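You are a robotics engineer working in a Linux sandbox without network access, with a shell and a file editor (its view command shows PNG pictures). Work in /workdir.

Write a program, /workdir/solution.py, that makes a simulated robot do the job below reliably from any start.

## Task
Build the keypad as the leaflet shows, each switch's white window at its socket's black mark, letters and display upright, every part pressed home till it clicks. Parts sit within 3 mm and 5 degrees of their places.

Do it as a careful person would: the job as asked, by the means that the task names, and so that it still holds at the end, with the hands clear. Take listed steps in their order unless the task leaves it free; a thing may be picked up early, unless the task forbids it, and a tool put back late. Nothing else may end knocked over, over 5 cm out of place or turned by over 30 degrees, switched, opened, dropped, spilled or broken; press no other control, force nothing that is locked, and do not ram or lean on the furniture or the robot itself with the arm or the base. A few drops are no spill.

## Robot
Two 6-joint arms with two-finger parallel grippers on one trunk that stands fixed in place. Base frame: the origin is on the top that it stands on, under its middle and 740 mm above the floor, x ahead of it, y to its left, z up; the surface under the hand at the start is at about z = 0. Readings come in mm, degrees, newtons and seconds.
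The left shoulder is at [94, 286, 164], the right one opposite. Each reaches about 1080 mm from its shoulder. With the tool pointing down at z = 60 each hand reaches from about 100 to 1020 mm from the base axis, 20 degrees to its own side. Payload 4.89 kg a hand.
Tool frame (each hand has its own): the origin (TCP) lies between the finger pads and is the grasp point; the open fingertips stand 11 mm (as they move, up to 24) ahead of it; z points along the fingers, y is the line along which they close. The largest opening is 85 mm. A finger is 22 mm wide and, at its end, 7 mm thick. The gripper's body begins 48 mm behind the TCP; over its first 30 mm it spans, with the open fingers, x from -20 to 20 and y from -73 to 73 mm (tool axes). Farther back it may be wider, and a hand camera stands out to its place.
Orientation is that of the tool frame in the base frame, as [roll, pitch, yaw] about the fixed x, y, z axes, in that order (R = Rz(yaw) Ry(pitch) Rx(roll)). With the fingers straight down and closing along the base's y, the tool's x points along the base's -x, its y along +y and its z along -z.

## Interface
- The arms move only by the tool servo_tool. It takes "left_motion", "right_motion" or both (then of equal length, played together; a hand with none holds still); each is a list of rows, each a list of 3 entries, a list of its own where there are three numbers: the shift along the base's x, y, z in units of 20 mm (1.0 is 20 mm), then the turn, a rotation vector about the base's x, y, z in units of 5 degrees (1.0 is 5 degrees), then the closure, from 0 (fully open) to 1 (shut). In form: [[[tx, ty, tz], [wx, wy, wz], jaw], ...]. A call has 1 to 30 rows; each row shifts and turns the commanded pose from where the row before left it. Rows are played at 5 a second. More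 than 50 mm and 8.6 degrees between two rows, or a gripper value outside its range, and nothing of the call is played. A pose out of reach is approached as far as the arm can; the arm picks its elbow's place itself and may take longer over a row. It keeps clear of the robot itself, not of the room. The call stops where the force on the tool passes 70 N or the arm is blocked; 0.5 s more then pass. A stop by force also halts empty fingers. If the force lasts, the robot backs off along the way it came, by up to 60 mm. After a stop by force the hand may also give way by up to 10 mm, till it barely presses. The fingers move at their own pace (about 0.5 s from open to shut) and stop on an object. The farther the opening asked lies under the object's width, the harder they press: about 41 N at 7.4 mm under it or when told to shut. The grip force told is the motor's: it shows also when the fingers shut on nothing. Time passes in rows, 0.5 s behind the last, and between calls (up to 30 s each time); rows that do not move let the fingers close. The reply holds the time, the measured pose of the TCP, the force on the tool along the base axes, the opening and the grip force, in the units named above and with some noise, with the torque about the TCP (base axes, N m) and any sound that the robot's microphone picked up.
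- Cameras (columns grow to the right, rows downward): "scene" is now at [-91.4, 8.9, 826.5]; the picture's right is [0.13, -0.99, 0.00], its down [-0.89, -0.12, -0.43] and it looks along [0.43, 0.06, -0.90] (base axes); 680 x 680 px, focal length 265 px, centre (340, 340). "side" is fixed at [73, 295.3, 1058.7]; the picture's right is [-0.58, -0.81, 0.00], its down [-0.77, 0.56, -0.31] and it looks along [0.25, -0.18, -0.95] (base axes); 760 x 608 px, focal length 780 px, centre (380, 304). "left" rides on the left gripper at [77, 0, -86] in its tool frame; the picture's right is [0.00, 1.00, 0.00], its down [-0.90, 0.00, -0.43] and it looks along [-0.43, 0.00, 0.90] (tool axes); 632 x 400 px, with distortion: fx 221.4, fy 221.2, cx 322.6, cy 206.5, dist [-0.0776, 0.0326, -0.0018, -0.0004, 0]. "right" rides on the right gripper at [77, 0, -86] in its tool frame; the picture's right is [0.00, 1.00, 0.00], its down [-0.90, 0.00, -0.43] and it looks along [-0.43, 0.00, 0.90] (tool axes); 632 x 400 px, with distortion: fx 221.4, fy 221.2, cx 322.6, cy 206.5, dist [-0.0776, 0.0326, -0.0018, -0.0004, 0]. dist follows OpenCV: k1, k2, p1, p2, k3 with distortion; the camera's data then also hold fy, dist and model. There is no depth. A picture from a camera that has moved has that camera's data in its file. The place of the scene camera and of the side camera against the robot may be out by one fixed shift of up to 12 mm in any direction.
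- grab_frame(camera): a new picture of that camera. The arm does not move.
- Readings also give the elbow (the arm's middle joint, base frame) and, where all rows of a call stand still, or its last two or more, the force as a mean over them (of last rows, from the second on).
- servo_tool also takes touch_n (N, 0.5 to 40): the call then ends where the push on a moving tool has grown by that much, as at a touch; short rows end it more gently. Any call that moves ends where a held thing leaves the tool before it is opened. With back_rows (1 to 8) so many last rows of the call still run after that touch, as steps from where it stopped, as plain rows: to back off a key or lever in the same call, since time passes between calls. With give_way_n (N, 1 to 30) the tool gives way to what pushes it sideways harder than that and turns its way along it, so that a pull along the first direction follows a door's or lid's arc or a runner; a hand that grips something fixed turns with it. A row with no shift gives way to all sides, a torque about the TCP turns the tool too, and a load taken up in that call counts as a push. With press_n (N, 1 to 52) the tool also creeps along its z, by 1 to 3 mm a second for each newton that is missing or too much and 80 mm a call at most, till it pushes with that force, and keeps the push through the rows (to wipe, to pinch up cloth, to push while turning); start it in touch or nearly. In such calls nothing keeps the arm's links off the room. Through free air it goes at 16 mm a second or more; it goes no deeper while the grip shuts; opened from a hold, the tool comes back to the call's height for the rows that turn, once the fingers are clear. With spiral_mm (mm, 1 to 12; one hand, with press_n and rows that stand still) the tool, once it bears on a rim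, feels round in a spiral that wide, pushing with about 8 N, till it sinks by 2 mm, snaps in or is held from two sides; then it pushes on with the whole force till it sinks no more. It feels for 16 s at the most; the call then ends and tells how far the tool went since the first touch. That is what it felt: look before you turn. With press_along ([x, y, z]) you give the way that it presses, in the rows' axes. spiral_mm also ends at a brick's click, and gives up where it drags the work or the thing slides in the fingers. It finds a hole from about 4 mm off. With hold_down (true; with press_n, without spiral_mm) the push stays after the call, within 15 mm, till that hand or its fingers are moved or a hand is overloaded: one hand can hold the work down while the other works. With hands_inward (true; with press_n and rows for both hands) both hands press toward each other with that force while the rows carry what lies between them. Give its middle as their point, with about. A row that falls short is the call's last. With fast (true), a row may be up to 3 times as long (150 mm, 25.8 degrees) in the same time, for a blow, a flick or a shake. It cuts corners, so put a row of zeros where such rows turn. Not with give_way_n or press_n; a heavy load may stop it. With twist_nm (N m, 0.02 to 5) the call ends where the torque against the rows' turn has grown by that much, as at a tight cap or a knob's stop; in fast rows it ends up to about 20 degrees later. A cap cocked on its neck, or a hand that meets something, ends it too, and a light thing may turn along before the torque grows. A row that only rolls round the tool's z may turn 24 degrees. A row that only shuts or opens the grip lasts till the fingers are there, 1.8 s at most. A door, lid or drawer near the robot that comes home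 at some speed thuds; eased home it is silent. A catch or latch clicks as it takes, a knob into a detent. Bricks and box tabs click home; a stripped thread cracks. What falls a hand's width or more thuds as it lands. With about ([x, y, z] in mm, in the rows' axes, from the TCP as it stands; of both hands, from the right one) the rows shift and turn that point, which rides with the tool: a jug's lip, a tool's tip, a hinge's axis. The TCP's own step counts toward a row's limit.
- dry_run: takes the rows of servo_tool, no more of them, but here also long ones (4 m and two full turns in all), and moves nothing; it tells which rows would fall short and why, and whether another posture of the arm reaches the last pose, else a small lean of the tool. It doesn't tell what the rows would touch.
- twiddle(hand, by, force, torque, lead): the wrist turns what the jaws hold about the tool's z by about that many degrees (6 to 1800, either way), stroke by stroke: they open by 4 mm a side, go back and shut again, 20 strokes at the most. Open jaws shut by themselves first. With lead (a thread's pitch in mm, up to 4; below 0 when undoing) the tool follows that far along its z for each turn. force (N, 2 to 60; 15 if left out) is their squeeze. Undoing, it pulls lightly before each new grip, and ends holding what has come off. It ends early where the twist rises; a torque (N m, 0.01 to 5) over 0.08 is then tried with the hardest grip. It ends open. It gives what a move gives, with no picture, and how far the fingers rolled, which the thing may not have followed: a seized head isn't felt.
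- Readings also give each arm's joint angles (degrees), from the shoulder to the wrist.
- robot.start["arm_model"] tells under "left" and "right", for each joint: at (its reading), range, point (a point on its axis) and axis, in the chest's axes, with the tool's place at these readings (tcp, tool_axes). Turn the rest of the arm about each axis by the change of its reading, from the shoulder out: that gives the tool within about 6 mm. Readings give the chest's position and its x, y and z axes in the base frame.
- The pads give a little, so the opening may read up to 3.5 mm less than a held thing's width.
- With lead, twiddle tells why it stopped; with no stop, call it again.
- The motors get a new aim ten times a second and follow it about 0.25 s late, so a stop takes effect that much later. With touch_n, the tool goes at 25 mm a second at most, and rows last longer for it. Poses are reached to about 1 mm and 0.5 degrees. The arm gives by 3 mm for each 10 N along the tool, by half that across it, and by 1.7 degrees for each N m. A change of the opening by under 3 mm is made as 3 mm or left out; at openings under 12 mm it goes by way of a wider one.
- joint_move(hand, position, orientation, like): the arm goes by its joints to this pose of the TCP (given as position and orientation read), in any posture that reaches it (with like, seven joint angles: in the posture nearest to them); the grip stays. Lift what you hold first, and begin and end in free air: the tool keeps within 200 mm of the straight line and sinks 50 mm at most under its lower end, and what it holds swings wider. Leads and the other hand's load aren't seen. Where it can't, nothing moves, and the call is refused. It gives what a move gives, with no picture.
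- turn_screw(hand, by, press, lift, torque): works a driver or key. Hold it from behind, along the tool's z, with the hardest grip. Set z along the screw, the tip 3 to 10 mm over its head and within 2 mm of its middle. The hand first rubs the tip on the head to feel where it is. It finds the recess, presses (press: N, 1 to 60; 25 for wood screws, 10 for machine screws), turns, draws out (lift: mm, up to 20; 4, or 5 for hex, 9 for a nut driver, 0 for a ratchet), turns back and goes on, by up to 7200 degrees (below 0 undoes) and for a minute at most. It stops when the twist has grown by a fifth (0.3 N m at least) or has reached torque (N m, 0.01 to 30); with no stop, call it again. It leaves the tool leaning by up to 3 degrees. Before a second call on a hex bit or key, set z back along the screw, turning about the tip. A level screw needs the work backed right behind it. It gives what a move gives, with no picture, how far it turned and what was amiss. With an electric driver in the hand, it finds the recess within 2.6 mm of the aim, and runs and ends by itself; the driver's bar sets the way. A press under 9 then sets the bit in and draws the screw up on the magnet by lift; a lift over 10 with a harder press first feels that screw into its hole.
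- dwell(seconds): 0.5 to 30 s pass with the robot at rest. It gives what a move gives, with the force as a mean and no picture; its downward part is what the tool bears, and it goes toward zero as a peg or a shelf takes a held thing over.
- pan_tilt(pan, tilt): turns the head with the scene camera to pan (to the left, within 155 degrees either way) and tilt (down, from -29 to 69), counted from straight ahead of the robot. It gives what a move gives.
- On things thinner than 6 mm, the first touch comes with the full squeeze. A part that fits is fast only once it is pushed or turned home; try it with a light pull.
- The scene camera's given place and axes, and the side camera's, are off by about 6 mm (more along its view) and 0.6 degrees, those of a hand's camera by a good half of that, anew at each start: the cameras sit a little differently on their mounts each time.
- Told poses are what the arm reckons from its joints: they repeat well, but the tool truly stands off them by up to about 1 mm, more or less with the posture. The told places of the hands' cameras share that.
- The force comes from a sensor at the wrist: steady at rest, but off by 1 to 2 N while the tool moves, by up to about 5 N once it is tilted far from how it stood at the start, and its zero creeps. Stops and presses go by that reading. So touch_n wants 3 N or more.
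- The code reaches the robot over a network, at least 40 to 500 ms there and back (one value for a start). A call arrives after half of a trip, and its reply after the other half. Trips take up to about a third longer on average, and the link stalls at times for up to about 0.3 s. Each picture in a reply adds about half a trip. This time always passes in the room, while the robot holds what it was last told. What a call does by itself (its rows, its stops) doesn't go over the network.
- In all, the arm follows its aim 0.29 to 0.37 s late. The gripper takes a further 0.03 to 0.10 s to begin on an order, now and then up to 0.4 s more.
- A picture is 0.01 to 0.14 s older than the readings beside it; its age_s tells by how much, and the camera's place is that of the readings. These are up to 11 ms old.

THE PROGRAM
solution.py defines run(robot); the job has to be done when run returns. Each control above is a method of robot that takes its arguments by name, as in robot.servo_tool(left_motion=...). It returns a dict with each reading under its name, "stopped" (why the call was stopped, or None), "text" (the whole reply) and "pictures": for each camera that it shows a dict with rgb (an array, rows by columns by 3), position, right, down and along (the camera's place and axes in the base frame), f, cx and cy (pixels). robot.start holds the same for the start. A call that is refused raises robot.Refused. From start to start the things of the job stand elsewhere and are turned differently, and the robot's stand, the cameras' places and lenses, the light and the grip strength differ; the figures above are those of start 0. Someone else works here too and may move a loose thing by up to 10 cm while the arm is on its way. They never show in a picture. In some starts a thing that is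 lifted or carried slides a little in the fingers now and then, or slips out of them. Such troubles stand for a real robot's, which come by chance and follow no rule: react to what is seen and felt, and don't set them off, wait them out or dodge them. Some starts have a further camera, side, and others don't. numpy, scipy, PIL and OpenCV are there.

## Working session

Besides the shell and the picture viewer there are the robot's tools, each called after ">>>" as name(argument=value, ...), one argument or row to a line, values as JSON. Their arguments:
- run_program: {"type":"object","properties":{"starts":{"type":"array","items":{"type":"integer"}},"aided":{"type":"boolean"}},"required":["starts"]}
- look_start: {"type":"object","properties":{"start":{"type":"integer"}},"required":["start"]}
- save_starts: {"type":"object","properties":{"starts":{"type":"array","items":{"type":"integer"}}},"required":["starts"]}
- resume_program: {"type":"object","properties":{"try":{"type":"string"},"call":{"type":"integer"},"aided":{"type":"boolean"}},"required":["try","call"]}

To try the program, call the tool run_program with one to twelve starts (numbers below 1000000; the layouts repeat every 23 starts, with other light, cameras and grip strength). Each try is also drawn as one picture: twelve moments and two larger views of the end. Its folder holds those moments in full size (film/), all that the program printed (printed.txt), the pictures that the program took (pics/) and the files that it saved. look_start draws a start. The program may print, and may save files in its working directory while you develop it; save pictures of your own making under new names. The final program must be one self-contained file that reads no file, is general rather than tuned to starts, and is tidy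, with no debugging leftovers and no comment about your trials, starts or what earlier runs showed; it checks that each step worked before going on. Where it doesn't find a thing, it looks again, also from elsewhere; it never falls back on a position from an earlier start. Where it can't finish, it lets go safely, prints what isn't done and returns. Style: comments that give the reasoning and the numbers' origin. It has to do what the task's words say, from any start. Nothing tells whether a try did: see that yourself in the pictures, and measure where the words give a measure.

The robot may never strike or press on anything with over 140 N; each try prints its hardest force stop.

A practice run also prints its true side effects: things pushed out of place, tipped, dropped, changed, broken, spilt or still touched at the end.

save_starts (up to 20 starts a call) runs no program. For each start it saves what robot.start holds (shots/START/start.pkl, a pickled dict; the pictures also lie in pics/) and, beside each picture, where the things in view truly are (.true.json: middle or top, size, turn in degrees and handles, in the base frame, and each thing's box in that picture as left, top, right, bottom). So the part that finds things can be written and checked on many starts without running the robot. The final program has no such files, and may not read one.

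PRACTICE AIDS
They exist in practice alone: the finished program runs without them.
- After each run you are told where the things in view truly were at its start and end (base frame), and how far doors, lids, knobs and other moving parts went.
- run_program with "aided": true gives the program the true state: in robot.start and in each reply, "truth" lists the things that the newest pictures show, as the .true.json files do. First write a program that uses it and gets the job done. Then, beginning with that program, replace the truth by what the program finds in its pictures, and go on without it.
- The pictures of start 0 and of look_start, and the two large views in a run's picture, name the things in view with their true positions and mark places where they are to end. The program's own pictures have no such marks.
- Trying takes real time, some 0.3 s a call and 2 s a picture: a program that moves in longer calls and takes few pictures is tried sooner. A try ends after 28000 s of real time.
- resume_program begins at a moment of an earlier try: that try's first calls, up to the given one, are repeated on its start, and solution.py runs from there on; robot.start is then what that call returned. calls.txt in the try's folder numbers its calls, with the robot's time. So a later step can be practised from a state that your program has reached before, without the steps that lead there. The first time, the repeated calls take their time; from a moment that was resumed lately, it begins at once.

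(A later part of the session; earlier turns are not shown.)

>>> run_program(
  starts=[70,71,79,80,82,98,99,100,104,107,108,109],
  aided=true,
)

```text
start 70: the program ran to its end; ended at 1920 s after 1228 calls; force stops 0; side effects: none; picture: runs/021_start70/film.png
truly, at the start (base frame, mm): keypad case middle [345.0, 14.0, 18.0], turned 93.0 degrees; key switch middle [348.0, 219.0, 9.0], turned 39.0 degrees; key switch middle [178.0, 390.0, 9.0], turned 155.0 degrees; key switch middle [433.0, 413.0, 9.0], turned -160.0 degrees; key switch middle [268.0, 207.0, 9.0], turned -49.0 degrees; key switch middle [199.0, 301.0, 9.0], turned 103.0 degrees; key switch middle [415.0, 219.0, 9.0], turned 149.0 degrees; key switch middle [196.0, 227.0, 9.0], turned 102.0 degrees; key switch middle [366.0, 410.0, 8.0], turned -66.0 degrees; score display middle [440.0, -9.0, 6.0], turned 70.0 degrees; tall keycap middle [309.0, -284.0, 6.0], turned -165.0 degrees; tall keycap middle [287.0, -229.0, 6.0], turned -147.0 degrees; tall keycap middle [359.0, -264.0, 6.0], turned 67.0 degrees; tall keycap middle [258.0, -6.0, 6.0], turned 111.0 degrees; tall keycap middle [466.0, -103.0, 6.0], turned 91.0 degrees; tall keycap middle [400.0, -370.0, 6.0], turned 6.0 degrees
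truly, at the end (base frame, mm): keypad case middle [345.0, 14.0, 18.0], turned 93.0 degrees; key switch middle [368.0, -66.0, 23.0], turned 93.0 degrees; key switch middle [367.0, -47.0, 23.0], turned 93.0 degrees; key switch middle [366.0, -28.0, 23.0], turned 93.0 degrees; key switch middle [365.0, -9.0, 23.0], turned 93.0 degrees; key switch middle [363.0, 39.0, 23.0], turned 93.0 degrees; key switch middle [362.0, 58.0, 23.0], turned 93.0 degrees; key switch middle [361.0, 77.0, 23.0], turned 93.0 degrees; key switch middle [360.0, 96.0, 23.0], turned 92.0 degrees; score display middle [321.0, 13.0, 28.0], turned 93.0 degrees; tall keycap middle [368.0, -66.0, 34.0], turned 93.0 degrees; tall keycap middle [367.0, -47.0, 34.0], turned 93.0 degrees; tall keycap middle [366.0, -28.0, 34.0], turned 93.0 degrees; tall keycap middle [365.0, -9.0, 34.0], turned 93.0 degrees; tall keycap middle [363.0, 39.0, 34.0], turned 93.0 degrees; tall keycap middle [362.0, 58.0, 34.0], turned 93.0 degrees
the pink switch: it is no longer where it was
the pink switch: something is in the fingers' way
the blue cap: the fingers did not close on it squarely
The keypad is built; every part clicked home.

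start 71: the program ran to its end; ended at 1969 s after 1184 calls; force stops 6, the hardest at 70 N; side effects: none; picture: runs/021_start71/film.png
truly, at the start (base frame, mm): keypad case middle [338.0, 50.0, 18.0], turned -90.0 degrees; key switch middle [461.0, 183.0, 9.0], turned -66.0 degrees; key switch middle [306.0, 346.0, 15.0], turned -97.0 degrees; key switch middle [390.0, 420.0, 8.0], turned 139.0 degrees; key switch middle [206.0, 82.0, 9.0], turned 131.0 degrees; key switch middle [163.0, 355.0, 9.0], turned -137.0 degrees; key switch middle [472.0, 229.0, 9.0], turned -126.0 degrees; key switch middle [166.0, 255.0, 9.0], turned 179.0 degrees; key switch middle [377.0, 203.0, 9.0], turned -135.0 degrees; score display middle [455.0, -256.0, 6.0], turned 133.0 degrees; tall keycap middle [471.0, -55.0, 6.0], turned 16.0 degrees; tall keycap middle [437.0, -177.0, 6.0], turned -47.0 degrees; tall keycap middle [474.0, 4.0, 6.0], turned 4.0 degrees; tall keycap middle [399.0, -299.0, 6.0], turned 147.0 degrees; tall keycap middle [209.0, -409.0, 6.0], turned -68.0 degrees; tall keycap middle [345.0, -385.0, 6.0], turned 146.0 degrees
truly, at the end (base frame, mm): keypad case middle [334.0, 53.0, 18.0], turned -90.0 degrees; key switch middle [315.0, 135.0, 23.0], turned -90.0 degrees; key switch middle [315.0, 116.0, 23.0], turned -90.0 degrees; key switch middle [315.0, 96.0, 23.0], turned -90.0 degrees; key switch middle [315.0, 77.0, 23.0], turned -90.0 degrees; key switch middle [315.0, 29.0, 23.0], turned -90.0 degrees; key switch middle [315.0, 10.0, 23.0], turned -90.0 degrees; key switch middle [316.0, -9.0, 23.0], turned -90.0 degrees; key switch middle [316.0, -28.0, 23.0], turned -90.0 degrees; score display middle [358.0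, 53.0, 28.0], turned -90.0 degrees; tall keycap middle [315.0, 135.0, 34.0], turned -90.0 degrees; tall keycap middle [315.0, 116.0, 34.0], turned -90.0 degrees; tall keycap middle [315.0, 96.0, 34.0], turned -90.0 degrees; tall keycap middle [315.0, 77.0, 34.0], turned -90.0 degrees; tall keycap middle [315.0, 29.0, 34.0], turned -90.0 degrees; tall keycap middle [315.0, 10.0, 34.0], turned -90.0 degrees
the red switch: it did not click
The keypad is built; every part clicked home.

start 79: the program ran to its end; ended at 2248 s after 1149 calls; force stops 2, the hardest at 234 N; side effects: none; picture: runs/021_start79/film.png
truly, at the start (base frame, mm): keypad case middle [141.0, 21.0, 18.0], turned 93.0 degrees; key switch middle [311.0, 125.0, 9.0], turned -13.0 degrees; key switch middle [228.0, 280.0, 15.0], turned -107.0 degrees; key switch middle [358.0, 348.0, 8.0], turned -154.0 degrees; key switch middle [334.0, 34.0, 9.0], turned -59.0 degrees; key switch middle [239.0, 314.0, 15.0], turned -107.0 degrees; key switch middle [495.0, 212.0, 9.0], turned 115.0 degrees; key switch middle [218.0, 247.0, 15.0], turned -107.0 degrees; key switch middle [392.0, 286.0, 9.0], turned 17.0 degrees; score display middle [511.0, -366.0, 6.0], turned 114.0 degrees; tall keycap middle [387.0, -196.0, 6.0], turned -56.0 degrees; tall keycap middle [336.0, -237.0, 6.0], turned 161.0 degrees; tall keycap middle [531.0, -298.0, 6.0], turned 15.0 degrees; tall keycap middle [447.0, 33.0, 6.0], turned 39.0 degrees; tall keycap middle [370.0, -139.0, 6.0], turned -85.0 degrees; tall keycap middle [424.0, -128.0, 6.0], turned -139.0 degrees
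truly, at the end (base frame, mm): keypad case middle [148.0, 10.0, 18.0], turned 101.0 degrees; key switch middle [182.0, -66.0, 23.0], turned 101.0 degrees; key switch middle [178.0, -47.0, 23.0], turned 101.0 degrees; key switch middle [175.0, -28.0, 23.0], turned 101.0 degrees; key switch middle [171.0, -10.0, 23.0], turned 101.0 degrees; key switch middle [161.0, 37.0, 23.0], turned 101.0 degrees; key switch middle [158.0, 56.0, 23.0], turned 101.0 degrees; key switch middle [154.0, 74.0, 23.0], turned 101.0 degrees; key switch middle [150.0, 93.0, 23.0], turned 101.0 degrees; score display middle [124.0, 5.0, 28.0], turned 101.0 degrees; tall keycap middle [182.0, -66.0, 34.0], turned 101.0 degrees; tall keycap middle [178.0, -47.0, 34.0], turned 101.0 degrees; tall keycap middle [175.0, -28.0, 34.0], turned 101.0 degrees; tall keycap middle [171.0, -10.0, 34.0], turned 101.0 degrees; tall keycap middle [161.0, 37.0, 34.0], turned 101.0 degrees; tall keycap middle [158.0, 56.0, 34.0], turned 101.0 degrees
the pink cap: the right arm did not get there (stopped in row 21 (right hand): the held thing left the tool; the commanded pose is now the measured one)
the pink cap: it did not click
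The keypad is built; every part clicked home.

start 80: the program ran to its end; ended at 1677 s after 1074 calls; force stops 0; side effects: none; picture: runs/021_start80/film.png
truly, at the start (base frame, mm): keypad case middle [273.0, -14.0, 18.0], turned -167.0 degrees; key switch middle [496.0, 30.0, 9.0], turned 64.0 degrees; key switch middle [228.0, 347.0, 9.0], turned 1.0 degrees; key switch middle [515.0, 244.0, 9.0], turned -126.0 degrees; key switch middle [169.0, 105.0, 15.0], turned -114.0 degrees; key switch middle [328.0, 355.0, 9.0], turned 17.0 degrees; key switch middle [388.0, 180.0, 9.0], turned -49.0 degrees; key switch middle [183.0, 137.0, 15.0], turned -114.0 degrees; key switch middle [327.0, 209.0, 15.0], turned -84.0 degrees; score display middle [365.0, -341.0, 6.0], turned -40.0 degrees; tall keycap middle [419.0, -391.0, 6.0], turned -118.0 degrees; tall keycap middle [309.0, -128.0, 6.0], turned 134.0 degrees; tall keycap middle [441.0, -210.0, 6.0], turned -88.0 degrees; tall keycap middle [150.0, -364.0, 6.0], turned 42.0 degrees; tall keycap middle [374.0, -240.0, 6.0], turned -159.0 degrees; tall keycap middle [424.0, -323.0, 6.0], turned 94.0 degrees
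truly, at the end (base frame, mm): keypad case middle [273.0, -14.0, 18.0], turned -167.0 degrees; key switch middle [348.0, 22.0, 23.0], turned -167.0 degrees; key switch middle [329.0, 18.0, 23.0], turned -167.0 degrees; key switch middle [311.0, 14.0, 23.0], turned -167.0 degrees; key switch middle [292.0, 10.0, 23.0], turned -167.0 degrees; key switch middle [245.0, -1.0, 23.0], turned -167.0 degrees; key switch middle [227.0, -6.0, 23.0], turned -167.0 degrees; key switch middle [208.0, -10.0, 23.0], turned -167.0 degrees; key switch middle [190.0, -14.0, 23.0], turned -167.0 degrees; score display middle [279.0, -38.0, 28.0], turned -167.0 degrees; tall keycap middle [348.0, 22.0, 34.0], turned -167.0 degrees; tall keycap middle [329.0, 18.0, 34.0], turned -167.0 degrees; tall keycap middle [311.0, 14.0, 34.0], turned -167.0 degrees; tall keycap middle [292.0, 10.0, 34.0], turned -167.0 degrees; tall keycap middle [245.0, -1.0, 34.0], turned -167.0 degrees; tall keycap middle [227.0, -6.0, 34.0], turned -167.0 degrees
the yellow cap: the fingers did not close on it squarely
The keypad is built; every part clicked home.

start 82: the program ran to its end; ended at 1210 s after 669 calls; force stops 0; side effects: none; picture: runs/021_start82/film.png
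truly, at the start (base frame, mm): keypad case middle [362.0, 49.0, 18.0], turned -96.0 degrees; key switch middle [442.0, 324.0, 15.0], turned -98.0 degrees; key switch middle [368.0, 256.0, 9.0], turned 83.0 degrees; key switch middle [440.0, 451.0, 8.0], turned -172.0 degrees; key switch middle [235.0, 355.0, 9.0], turned -167.0 degrees; key switch middle [261.0, 500.0, 9.0], turned 124.0 degrees; key switch middle [238.0, 160.0, 9.0], turned 130.0 degrees; key switch middle [179.0, 159.0, 9.0], turned 137.0 degrees; key switch middle [250.0, 260.0, 9.0], turned 31.0 degrees; score display middle [447.0, -120.0, 6.0], turned -113.0 degrees; tall keycap middle [441.0, -198.0, 6.0], turned -11.0 degrees; tall keycap middle [344.0, -146.0, 6.0], turned 15.0 degrees; tall keycap middle [189.0, 8.0, 6.0], turned -18.0 degrees; tall keycap middle [222.0, -202.0, 6.0], turned -160.0 degrees; tall keycap middle [167.0, -64.0, 6.0], turned 2.0 degrees; tall keycap middle [405.0, -382.0, 6.0], turned 44.0 degrees
truly, at the end (base frame, mm): keypad case middle [361.0, 49.0, 18.0], turned -96.0 degrees; key switch middle [351.0, 132.0, 23.0], turned -96.0 degrees; key switch middle [349.0, 113.0, 23.0], turned -97.0 degrees; key switch middle [375.0, 451.0, 8.0], turned 121.0 degrees; key switch middle [235.0, 355.0, 9.0], turned -167.0 degrees; key switch middle [261.0, 500.0, 9.0], turned 124.0 degrees; key switch middle [238.0, 160.0, 9.0], turned 130.0 degrees; key switch middle [179.0, 159.0, 9.0], turned 137.0 degrees; key switch middle [250.0, 260.0, 9.0], turned 31.0 degrees; score display middle [447.0, -120.0, 6.0], turned -113.0 degrees; tall keycap middle [441.0, -198.0, 6.0], turned -11.0 degrees; tall keycap middle [344.0, -146.0, 6.0], turned 15.0 degrees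; tall keycap middle [189.0, 8.0, 6.0], turned -18.0 degrees; tall keycap middle [222.0, -202.0, 6.0], turned -160.0 degrees; tall keycap middle [167.0, -64.0, 6.0], turned 2.0 degrees; tall keycap middle [405.0, -382.0, 6.0], turned 44.0 degrees
Stopped: the green switch could not be fitted.
Not fitted: the green switch, the blue switch, the purple switch, the orange switch, the teal switch, the pink switch, the display, the blue cap, the white cap, the pink cap, the yellow cap, the green cap, the red cap, the orange cap, the purple cap, the left knob, the right knob.

start 98: the program ran to its end; ended at 1839 s after 1029 calls; force stops 2, the hardest at 70 N; side effects: none; picture: runs/021_start98/film.png
truly, at the start (base frame, mm): keypad case middle [338.0, 53.0, 18.0], turned -82.0 degrees; key switch middle [422.0, 211.0, 9.0], turned -155.0 degrees; key switch middle [239.0, 325.0, 15.0], turned -101.0 degrees; key switch middle [352.0, 462.0, 9.0], turned -118.0 degrees; key switch middle [226.0, 195.0, 9.0], turned -101.0 degrees; key switch middle [454.0, 279.0, 9.0], turned -123.0 degrees; key switch middle [433.0, 114.0, 9.0], turned 14.0 degrees; key switch middle [310.0, 231.0, 9.0], turned 156.0 degrees; key switch middle [463.0, 338.0, 9.0], turned 48.0 degrees; score display middle [466.0, 13.0, 6.0], turned 22.0 degrees; tall keycap middle [476.0, -359.0, 6.0], turned -157.0 degrees; tall keycap middle [375.0, -355.0, 6.0], turned 150.0 degrees; tall keycap middle [221.0, 129.0, 6.0], turned 134.0 degrees; tall keycap middle [410.0, -130.0, 6.0], turned -82.0 degrees; tall keycap middle [394.0, -184.0, 6.0], turned -45.0 degrees; tall keycap middle [168.0, -216.0, 6.0], turned -17.0 degrees
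truly, at the end (base frame, mm): keypad case middle [296.0, -22.0, 18.0], turned -81.0 degrees; key switch middle [264.0, 55.0, 23.0], turned -81.0 degrees; key switch middle [267.0, 36.0, 23.0], turned -81.0 degrees; key switch middle [270.0, 17.0, 23.0], turned -81.0 degrees; key switch middle [274.0, -2.0, 23.0], turned -81.0 degrees; key switch middle [281.0, -49.0, 23.0], turned -81.0 degrees; key switch middle [285.0, -68.0, 23.0], turned -80.0 degrees; key switch middle [288.0, -87.0, 23.0], turned -81.0 degrees; key switch middle [291.0, -106.0, 23.0], turned -81.0 degrees; score display middle [320.0, -18.0, 28.0], turned -81.0 degrees; tall keycap middle [264.0, 55.0, 34.0], turned -81.0 degrees; tall keycap middle [267.0, 36.0, 34.0], turned -81.0 degrees; tall keycap middle [270.0, 17.0, 34.0], turned -80.0 degrees; tall keycap middle [274.0, -2.0, 34.0], turned -81.0 degrees; tall keycap middle [281.0, -49.0, 34.0], turned -81.0 degrees; tall keycap middle [285.0, -68.0, 34.0], turned -81.0 degrees
looking round: the left camera had too few views of the case
The keypad is built; every part clicked home.

start 99: the program ran to its end; ended at 2032 s after 1064 calls; force stops 2, the hardest at 105 N; side effects: none; picture: runs/021_start99/film.png
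truly, at the start (base frame, mm): keypad case middle [227.0, 90.0, 18.0], turned -11.0 degrees; key switch middle [423.0, 208.0, 9.0], turned 127.0 degrees; key switch middle [473.0, 422.0, 9.0], turned -162.0 degrees; key switch middle [198.0, 236.0, 9.0], turned 8.0 degrees; key switch middle [345.0, 190.0, 9.0], turned 84.0 degrees; key switch middle [294.0, 283.0, 15.0], turned -88.0 degrees; key switch middle [462.0, 309.0, 9.0], turned -32.0 degrees; score display middle [586.0, -152.0, 6.0], turned -52.0 degrees; tall keycap middle [357.0, -93.0, 6.0], turned -33.0 degrees; tall keycap middle [371.0, -240.0, 6.0], turned -135.0 degrees; tall keycap middle [488.0, -200.0, 6.0], turned 60.0 degrees; tall keycap middle [129.0, -107.0, 6.0], turned -36.0 degrees; tall keycap middle [287.0, -129.0, 6.0], turned 107.0 degrees; tall keycap middle [496.0, 138.0, 6.0], turned -174.0 degrees; tall keycap middle [279.0, -299.0, 6.0], turned 97.0 degrees; tall keycap middle [369.0, -29.0, 6.0], turned -143.0 degrees
truly, at the end (base frame, mm): keypad case middle [226.0, 92.0, 18.0], turned -12.0 degrees; key switch middle [143.0, 90.0, 23.0], turned -12.0 degrees; key switch middle [180.0, 82.0, 23.0], turned -12.0 degrees; key switch middle [199.0, 78.0, 23.0], turned -12.0 degrees; key switch middle [264.0, 64.0, 23.0], turned -12.0 degrees; key switch middle [283.0, 60.0, 23.0], turned -12.0 degrees; key switch middle [302.0, 56.0, 23.0], turned -12.0 degrees; score display middle [231.0, 115.0, 28.0], turned -12.0 degrees; tall keycap middle [143.0, 90.0, 34.0], turned -12.0 degrees; tall keycap middle [161.0, 86.0, 34.0], turned -12.0 degrees; tall keycap middle [180.0, 82.0, 34.0], turned -12.0 degrees; tall keycap middle [199.0, 78.0, 34.0], turned -12.0 degrees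; tall keycap middle [246.0, 68.0, 34.0], turned -12.0 degrees; tall keycap middle [264.0, 64.0, 34.0], turned -12.0 degrees; tall keycap middle [283.0, 60.0, 34.0], turned -12.0 degrees; tall keycap middle [302.0, 56.0, 34.0], turned -12.0 degrees
the yellow cap: it is no longer where it was
The keypad is built; every part clicked home.

start 100: the program ran to its end; ended at 1854 s after 1136 calls; force stops 1, the hardest at 70 N; side effects: none; picture: runs/021_start100/film.png
truly, at the start (base frame, mm): keypad case middle [327.0, 15.0, 18.0], turned -87.0 degrees; key switch middle [248.0, 171.0, 9.0], turned -109.0 degrees; key switch middle [302.0, 409.0, 9.0], turned -53.0 degrees; key switch middle [386.0, 383.0, 9.0], turned -136.0 degrees; key switch middle [240.0, 214.0, 9.0], turned -67.0 degrees; key switch middle [224.0, 375.0, 9.0], turned 178.0 degrees; key switch middle [199.0, 61.0, 9.0], turned -23.0 degrees; key switch middle [349.0, 270.0, 9.0], turned 174.0 degrees; key switch middle [439.0, 292.0, 15.0], turned -118.0 degrees; score display middle [467.0, -365.0, 6.0], turned 30.0 degrees; tall keycap middle [232.0, -173.0, 6.0], turned -84.0 degrees; tall keycap middle [402.0, -141.0, 6.0], turned 121.0 degrees; tall keycap middle [469.0, 30.0, 6.0], turned 34.0 degrees; tall keycap middle [434.0, -32.0, 6.0], turned -126.0 degrees; tall keycap middle [163.0, -243.0, 6.0], turned -136.0 degrees; tall keycap middle [392.0, -428.0, 6.0], turned -132.0 degrees
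truly, at the end (base frame, mm): keypad case middle [326.0, 16.0, 18.0], turned -86.0 degrees; key switch middle [302.0, 96.0, 23.0], turned -87.0 degrees; key switch middle [304.0, 77.0, 23.0], turned -87.0 degrees; key switch middle [305.0, 58.0, 23.0], turned -86.0 degrees; key switch middle [306.0, 39.0, 23.0], turned -87.0 degrees; key switch middle [309.0, -9.0, 23.0], turned -86.0 degrees; key switch middle [310.0, -28.0, 23.0], turned -86.0 degrees; key switch middle [311.0, -47.0, 23.0], turned -86.0 degrees; key switch middle [312.0, -66.0, 23.0], turned -86.0 degrees; score display middle [350.0, 18.0, 28.0], turned -86.0 degrees; tall keycap middle [302.0, 96.0, 34.0], turned -87.0 degrees; tall keycap middle [304.0, 77.0, 34.0], turned -86.0 degrees; tall keycap middle [305.0, 58.0, 34.0], turned -87.0 degrees; tall keycap middle [306.0, 39.0, 34.0], turned -87.0 degrees; tall keycap middle [309.0, -9.0, 34.0], turned -86.0 degrees; tall keycap middle [310.0, -28.0, 34.0], turned -86.0 degrees
the blue switch: the fingers did not close on it squarely
the blue switch: it did not click
The keypad is built; every part clicked home.

start 104: the program ran to its end; ended at 2424 s after 1355 calls; force stops 0; side effects: none; picture: runs/021_start104/film.png
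truly, at the start (base frame, mm): keypad case middle [218.0, -100.0, 18.0], turned 101.0 degrees; key switch middle [309.0, 75.0, 9.0], turned 77.0 degrees; key switch middle [101.0, 264.0, 9.0], turned -156.0 degrees; key switch middle [358.0, 342.0, 9.0], turned 25.0 degrees; key switch middle [137.0, 113.0, 9.0], turned 47.0 degrees; key switch middle [57.0, 200.0, 9.0], turned 39.0 degrees; key switch middle [328.0, 186.0, 9.0], turned -22.0 degrees; key switch middle [214.0, 98.0, 9.0], turned -52.0 degrees; key switch middle [278.0, 238.0, 15.0], turned -90.0 degrees; score display middle [359.0, -293.0, 6.0], turned -71.0 degrees; tall keycap middle [343.0, -137.0, 6.0], turned -6.0 degrees; tall keycap middle [33.0, -269.0, 6.0], turned -150.0 degrees; tall keycap middle [76.0, -274.0, 6.0], turned 101.0 degrees; tall keycap middle [123.0, -242.0, 6.0], turned -112.0 degrees; tall keycap middle [184.0, -492.0, 6.0], turned 48.0 degrees; tall keycap middle [169.0, -260.0, 6.0], turned 19.0 degrees
truly, at the end (base frame, mm): keypad case middle [183.0, -50.0, 18.0], turned 102.0 degrees; key switch middle [218.0, -126.0, 23.0], turned 102.0 degrees; key switch middle [214.0, -107.0, 23.0], turned 101.0 degrees; key switch middle [210.0, -89.0, 23.0], turned 102.0 degrees; key switch middle [206.0, -70.0, 23.0], turned 102.0 degrees; key switch middle [196.0, -23.0, 23.0], turned 102.0 degrees; key switch middle [193.0, -4.0, 23.0], turned 102.0 degrees; key switch middle [189.0, 14.0, 23.0], turned 101.0 degrees; key switch middle [185.0, 33.0, 23.0], turned 101.0 degrees; score display middle [159.0, -55.0, 28.0], turned 102.0 degrees; tall keycap middle [218.0, -126.0, 34.0], turned 101.0 degrees; tall keycap middle [214.0, -107.0, 34.0], turned 102.0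 degrees; tall keycap middle [210.0, -89.0, 34.0], turned 101.0 degrees; tall keycap middle [206.0, -70.0, 34.0], turned 101.0 degrees; tall keycap middle [196.0, -23.0, 34.0], turned 101.0 degrees; tall keycap middle [193.0, -4.0, 34.0], turned 102.0 degrees
looking round: the left camera had too few views of the case
the pink switch: the left arm did not get there (stopped in row 18 (left hand): the held thing left the tool; the commanded pose is now the measured one)
The keypad is built; every part clicked home.

start 107: the program ran to its end; ended at 1626 s after 921 calls; force stops 0; side effects: none; picture: runs/021_start107/film.png
truly, at the start (base frame, mm): keypad case middle [331.0, 7.0, 18.0], turned -89.0 degrees; key switch middle [466.0, 143.0, 9.0], turned -91.0 degrees; key switch middle [233.0, 266.0, 15.0], turned -81.0 degrees; key switch middle [330.0, 307.0, 9.0], turned 99.0 degrees; key switch middle [404.0, 106.0, 9.0], turned -12.0 degrees; key switch middle [296.0, 346.0, 9.0], turned 122.0 degrees; key switch middle [326.0, 202.0, 9.0], turned -119.0 degrees; key switch middle [238.0, 232.0, 15.0], turned -81.0 degrees; key switch middle [450.0, 285.0, 9.0], turned -47.0 degrees; score display middle [506.0, -317.0, 6.0], turned -48.0 degrees; tall keycap middle [469.0, -117.0, 6.0], turned 99.0 degrees; tall keycap middle [409.0, -398.0, 6.0], turned 178.0 degrees; tall keycap middle [427.0, -98.0, 6.0], turned -69.0 degrees; tall keycap middle [270.0, -265.0, 6.0], turned 96.0 degrees; tall keycap middle [415.0, -31.0, 6.0], turned 62.0 degrees; tall keycap middle [232.0, -75.0, 6.0], turned 42.0 degrees
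truly, at the end (base frame, mm): keypad case middle [331.0, 8.0, 18.0], turned -89.0 degrees; key switch middle [311.0, 89.0, 23.0], turned -89.0 degrees; key switch middle [311.0, 69.0, 23.0], turned -89.0 degrees; key switch middle [311.0, 50.0, 23.0], turned -90.0 degrees; key switch middle [311.0, 31.0, 23.0], turned -89.0 degrees; key switch middle [312.0, -17.0, 23.0], turned -90.0 degrees; key switch middle [312.0, -36.0, 23.0], turned -89.0 degrees; key switch middle [312.0, -55.0, 23.0], turned -90.0 degrees; key switch middle [313.0, -74.0, 23.0], turned -90.0 degrees; score display middle [355.0, 8.0, 28.0], turned -90.0 degrees; tall keycap middle [311.0, 89.0, 34.0], turned -89.0 degrees; tall keycap middle [311.0, 69.0, 34.0], turned -89.0 degrees; tall keycap middle [311.0, 50.0, 34.0], turned -90.0 degrees; tall keycap middle [311.0, 31.0, 34.0], turned -89.0 degrees; tall keycap middle [312.0, -17.0, 34.0], turned -90.0 degrees; tall keycap middle [312.0, -36.0, 34.0], turned -89.0 degrees
The keypad is built; every part clicked home.

start 108: the program ran to its end; ended at 2290 s after 1096 calls; force stops 2, the hardest at 70 N; side effects: none; picture: runs/021_start108/film.png
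truly, at the start (base frame, mm): keypad case middle [189.0, 114.0, 18.0], turned 177.0 degrees; key switch middle [323.0, 331.0, 15.0], turned -64.0 degrees; key switch middle [179.0, 219.0, 9.0], turned 115.0 degrees; key switch middle [253.0, 380.0, 8.0], turned -18.0 degrees; key switch middle [14.0, 169.0, 9.0], turned 155.0 degrees; key switch middle [291.0, 504.0, 9.0], turned 140.0 degrees; key switch middle [240.0, 202.0, 9.0], turned 49.0 degrees; key switch middle [122.0, 241.0, 9.0], turned 90.0 degrees; key switch middle [266.0, 243.0, 9.0], turned -131.0 degrees; score display middle [264.0, -226.0, 6.0], turned 159.0 degrees; tall keycap middle [265.0, -131.0, 6.0], turned -19.0 degrees; tall keycap middle [173.0, -42.0, 6.0], turned 24.0 degrees; tall keycap middle [144.0, -118.0, 6.0], turned 20.0 degrees; tall keycap middle [166.0, -263.0, 6.0], turned -89.0 degrees; tall keycap middle [383.0, -42.0, 6.0], turned -161.0 degrees; tall keycap middle [256.0, -347.0, 6.0], turned 25.0 degrees
truly, at the end (base frame, mm): keypad case middle [188.0, 116.0, 18.0], turned 177.0 degrees; key switch middle [270.0, 131.0, 23.0], turned 177.0 degrees; key switch middle [251.0, 132.0, 23.0], turned 177.0 degrees; key switch middle [232.0, 133.0, 23.0], turned 177.0 degrees; key switch middle [213.0, 134.0, 23.0], turned 177.0 degrees; key switch middle [165.0, 136.0, 23.0], turned 177.0 degrees; key switch middle [146.0, 137.0, 23.0], turned 177.0 degrees; key switch middle [127.0, 138.0, 23.0], turned 177.0 degrees; key switch middle [108.0, 139.0, 23.0], turned 177.0 degrees; score display middle [187.0, 92.0, 28.0], turned 177.0 degrees; tall keycap middle [270.0, 131.0, 34.0], turned 177.0 degrees; tall keycap middle [251.0, 132.0, 34.0], turned 177.0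 degrees; tall keycap middle [232.0, 133.0, 34.0], turned 177.0 degrees; tall keycap middle [213.0, 134.0, 34.0], turned 177.0 degrees; tall keycap middle [165.0, 136.0, 34.0], turned 177.0 degrees; tall keycap middle [146.0, 137.0, 34.0], turned 177.0 degrees
The keypad is built; every part clicked home.

start 109: the program ran to its end; ended at 2249 s after 1180 calls; force stops 0; side effects: none; picture: runs/021_start109/film.png
truly, at the start (base frame, mm): keypad case middle [307.0, 43.0, 18.0], turned -97.0 degrees; key switch middle [381.0, 252.0, 15.0], turned -77.0 degrees; key switch middle [205.0, 326.0, 8.0], turned 71.0 degrees; key switch middle [428.0, 374.0, 9.0], turned -17.0 degrees; key switch middle [35.0, 96.0, 9.0], turned -178.0 degrees; key switch middle [133.0, 241.0, 9.0], turned 154.0 degrees; key switch middle [390.0, 217.0, 15.0], turned -77.0 degrees; key switch middle [98.0, 195.0, 9.0], turned -47.0 degrees; key switch middle [208.0, 140.0, 9.0], turned 16.0 degrees; score display middle [355.0, -326.0, 6.0], turned 121.0 degrees; tall keycap middle [401.0, -114.0, 6.0], turned 56.0 degrees; tall keycap middle [437.0, -188.0, 6.0], turned 150.0 degrees; tall keycap middle [176.0, 18.0, 6.0], turned 158.0 degrees; tall keycap middle [325.0, -141.0, 6.0], turned 154.0 degrees; tall keycap middle [232.0, -156.0, 6.0], turned 99.0 degrees; tall keycap middle [126.0, -293.0, 6.0], turned 123.0 degrees
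truly, at the end (base frame, mm): keypad case middle [307.0, 43.0, 18.0], turned -97.0 degrees; key switch middle [298.0, 126.0, 23.0], turned -97.0 degrees; key switch middle [296.0, 107.0, 23.0], turned -97.0 degrees; key switch middle [293.0, 88.0, 23.0], turned -97.0 degrees; key switch middle [291.0, 69.0, 23.0], turned -97.0 degrees; key switch middle [285.0, 22.0, 23.0], turned -97.0 degrees; key switch middle [283.0, 3.0, 23.0], turned -96.0 degrees; key switch middle [281.0, -16.0, 23.0], turned -97.0 degrees; key switch middle [279.0, -35.0, 23.0], turned -96.0 degrees; score display middle [331.0, 40.0, 28.0], turned -97.0 degrees; tall keycap middle [298.0, 126.0, 34.0], turned -97.0 degrees; tall keycap middle [296.0, 107.0, 34.0], turned -97.0 degrees; tall keycap middle [293.0, 88.0, 34.0], turned -97.0 degrees; tall keycap middle [291.0, 69.0, 34.0], turned -97.0 degrees; tall keycap middle [285.0, 22.0, 34.0], turned -97.0 degrees; tall keycap middle [283.0, 3.0, 34.0], turned -97.0 degrees
the yellow switch: it is no longer where it was
the yellow switch: the fingers did not close on it squarely
the yellow switch: the fingers did not close on it squarely
The keypad is built; every part clicked home.
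```

```bash
cd /workdir; ls; ls runs | tail -30; wc -l src/*.py
```

```text
dev
pics
runs
shots
solution.py
src
start0
tmp
016_start27
016_start33
016_start9
017_start46
017_start47
018_start46
018_start47
019_start46
019_start49
019_start51
020_start70
020_start71
020_start73
020_start78
020_start79
020_start80
020_start82
020_start83
021_start100
021_start104
021_start107
021_start108
021_start109
021_start70
021_start71
021_start79
021_start80
021_start82
021_start98
021_start99
     4 src/05_dev.py
   113 src/10_geometry.py
   137 src/20_arm.py
   124 src/30_view.py
   139 src/40_bench.py
   254 src/50_hands.py
   130 src/60_parts.py
   335 src/65_find.py
   279 src/70_scout.py
   139 src/80_grasp.py
   339 src/90_job.py
  1993 total
```

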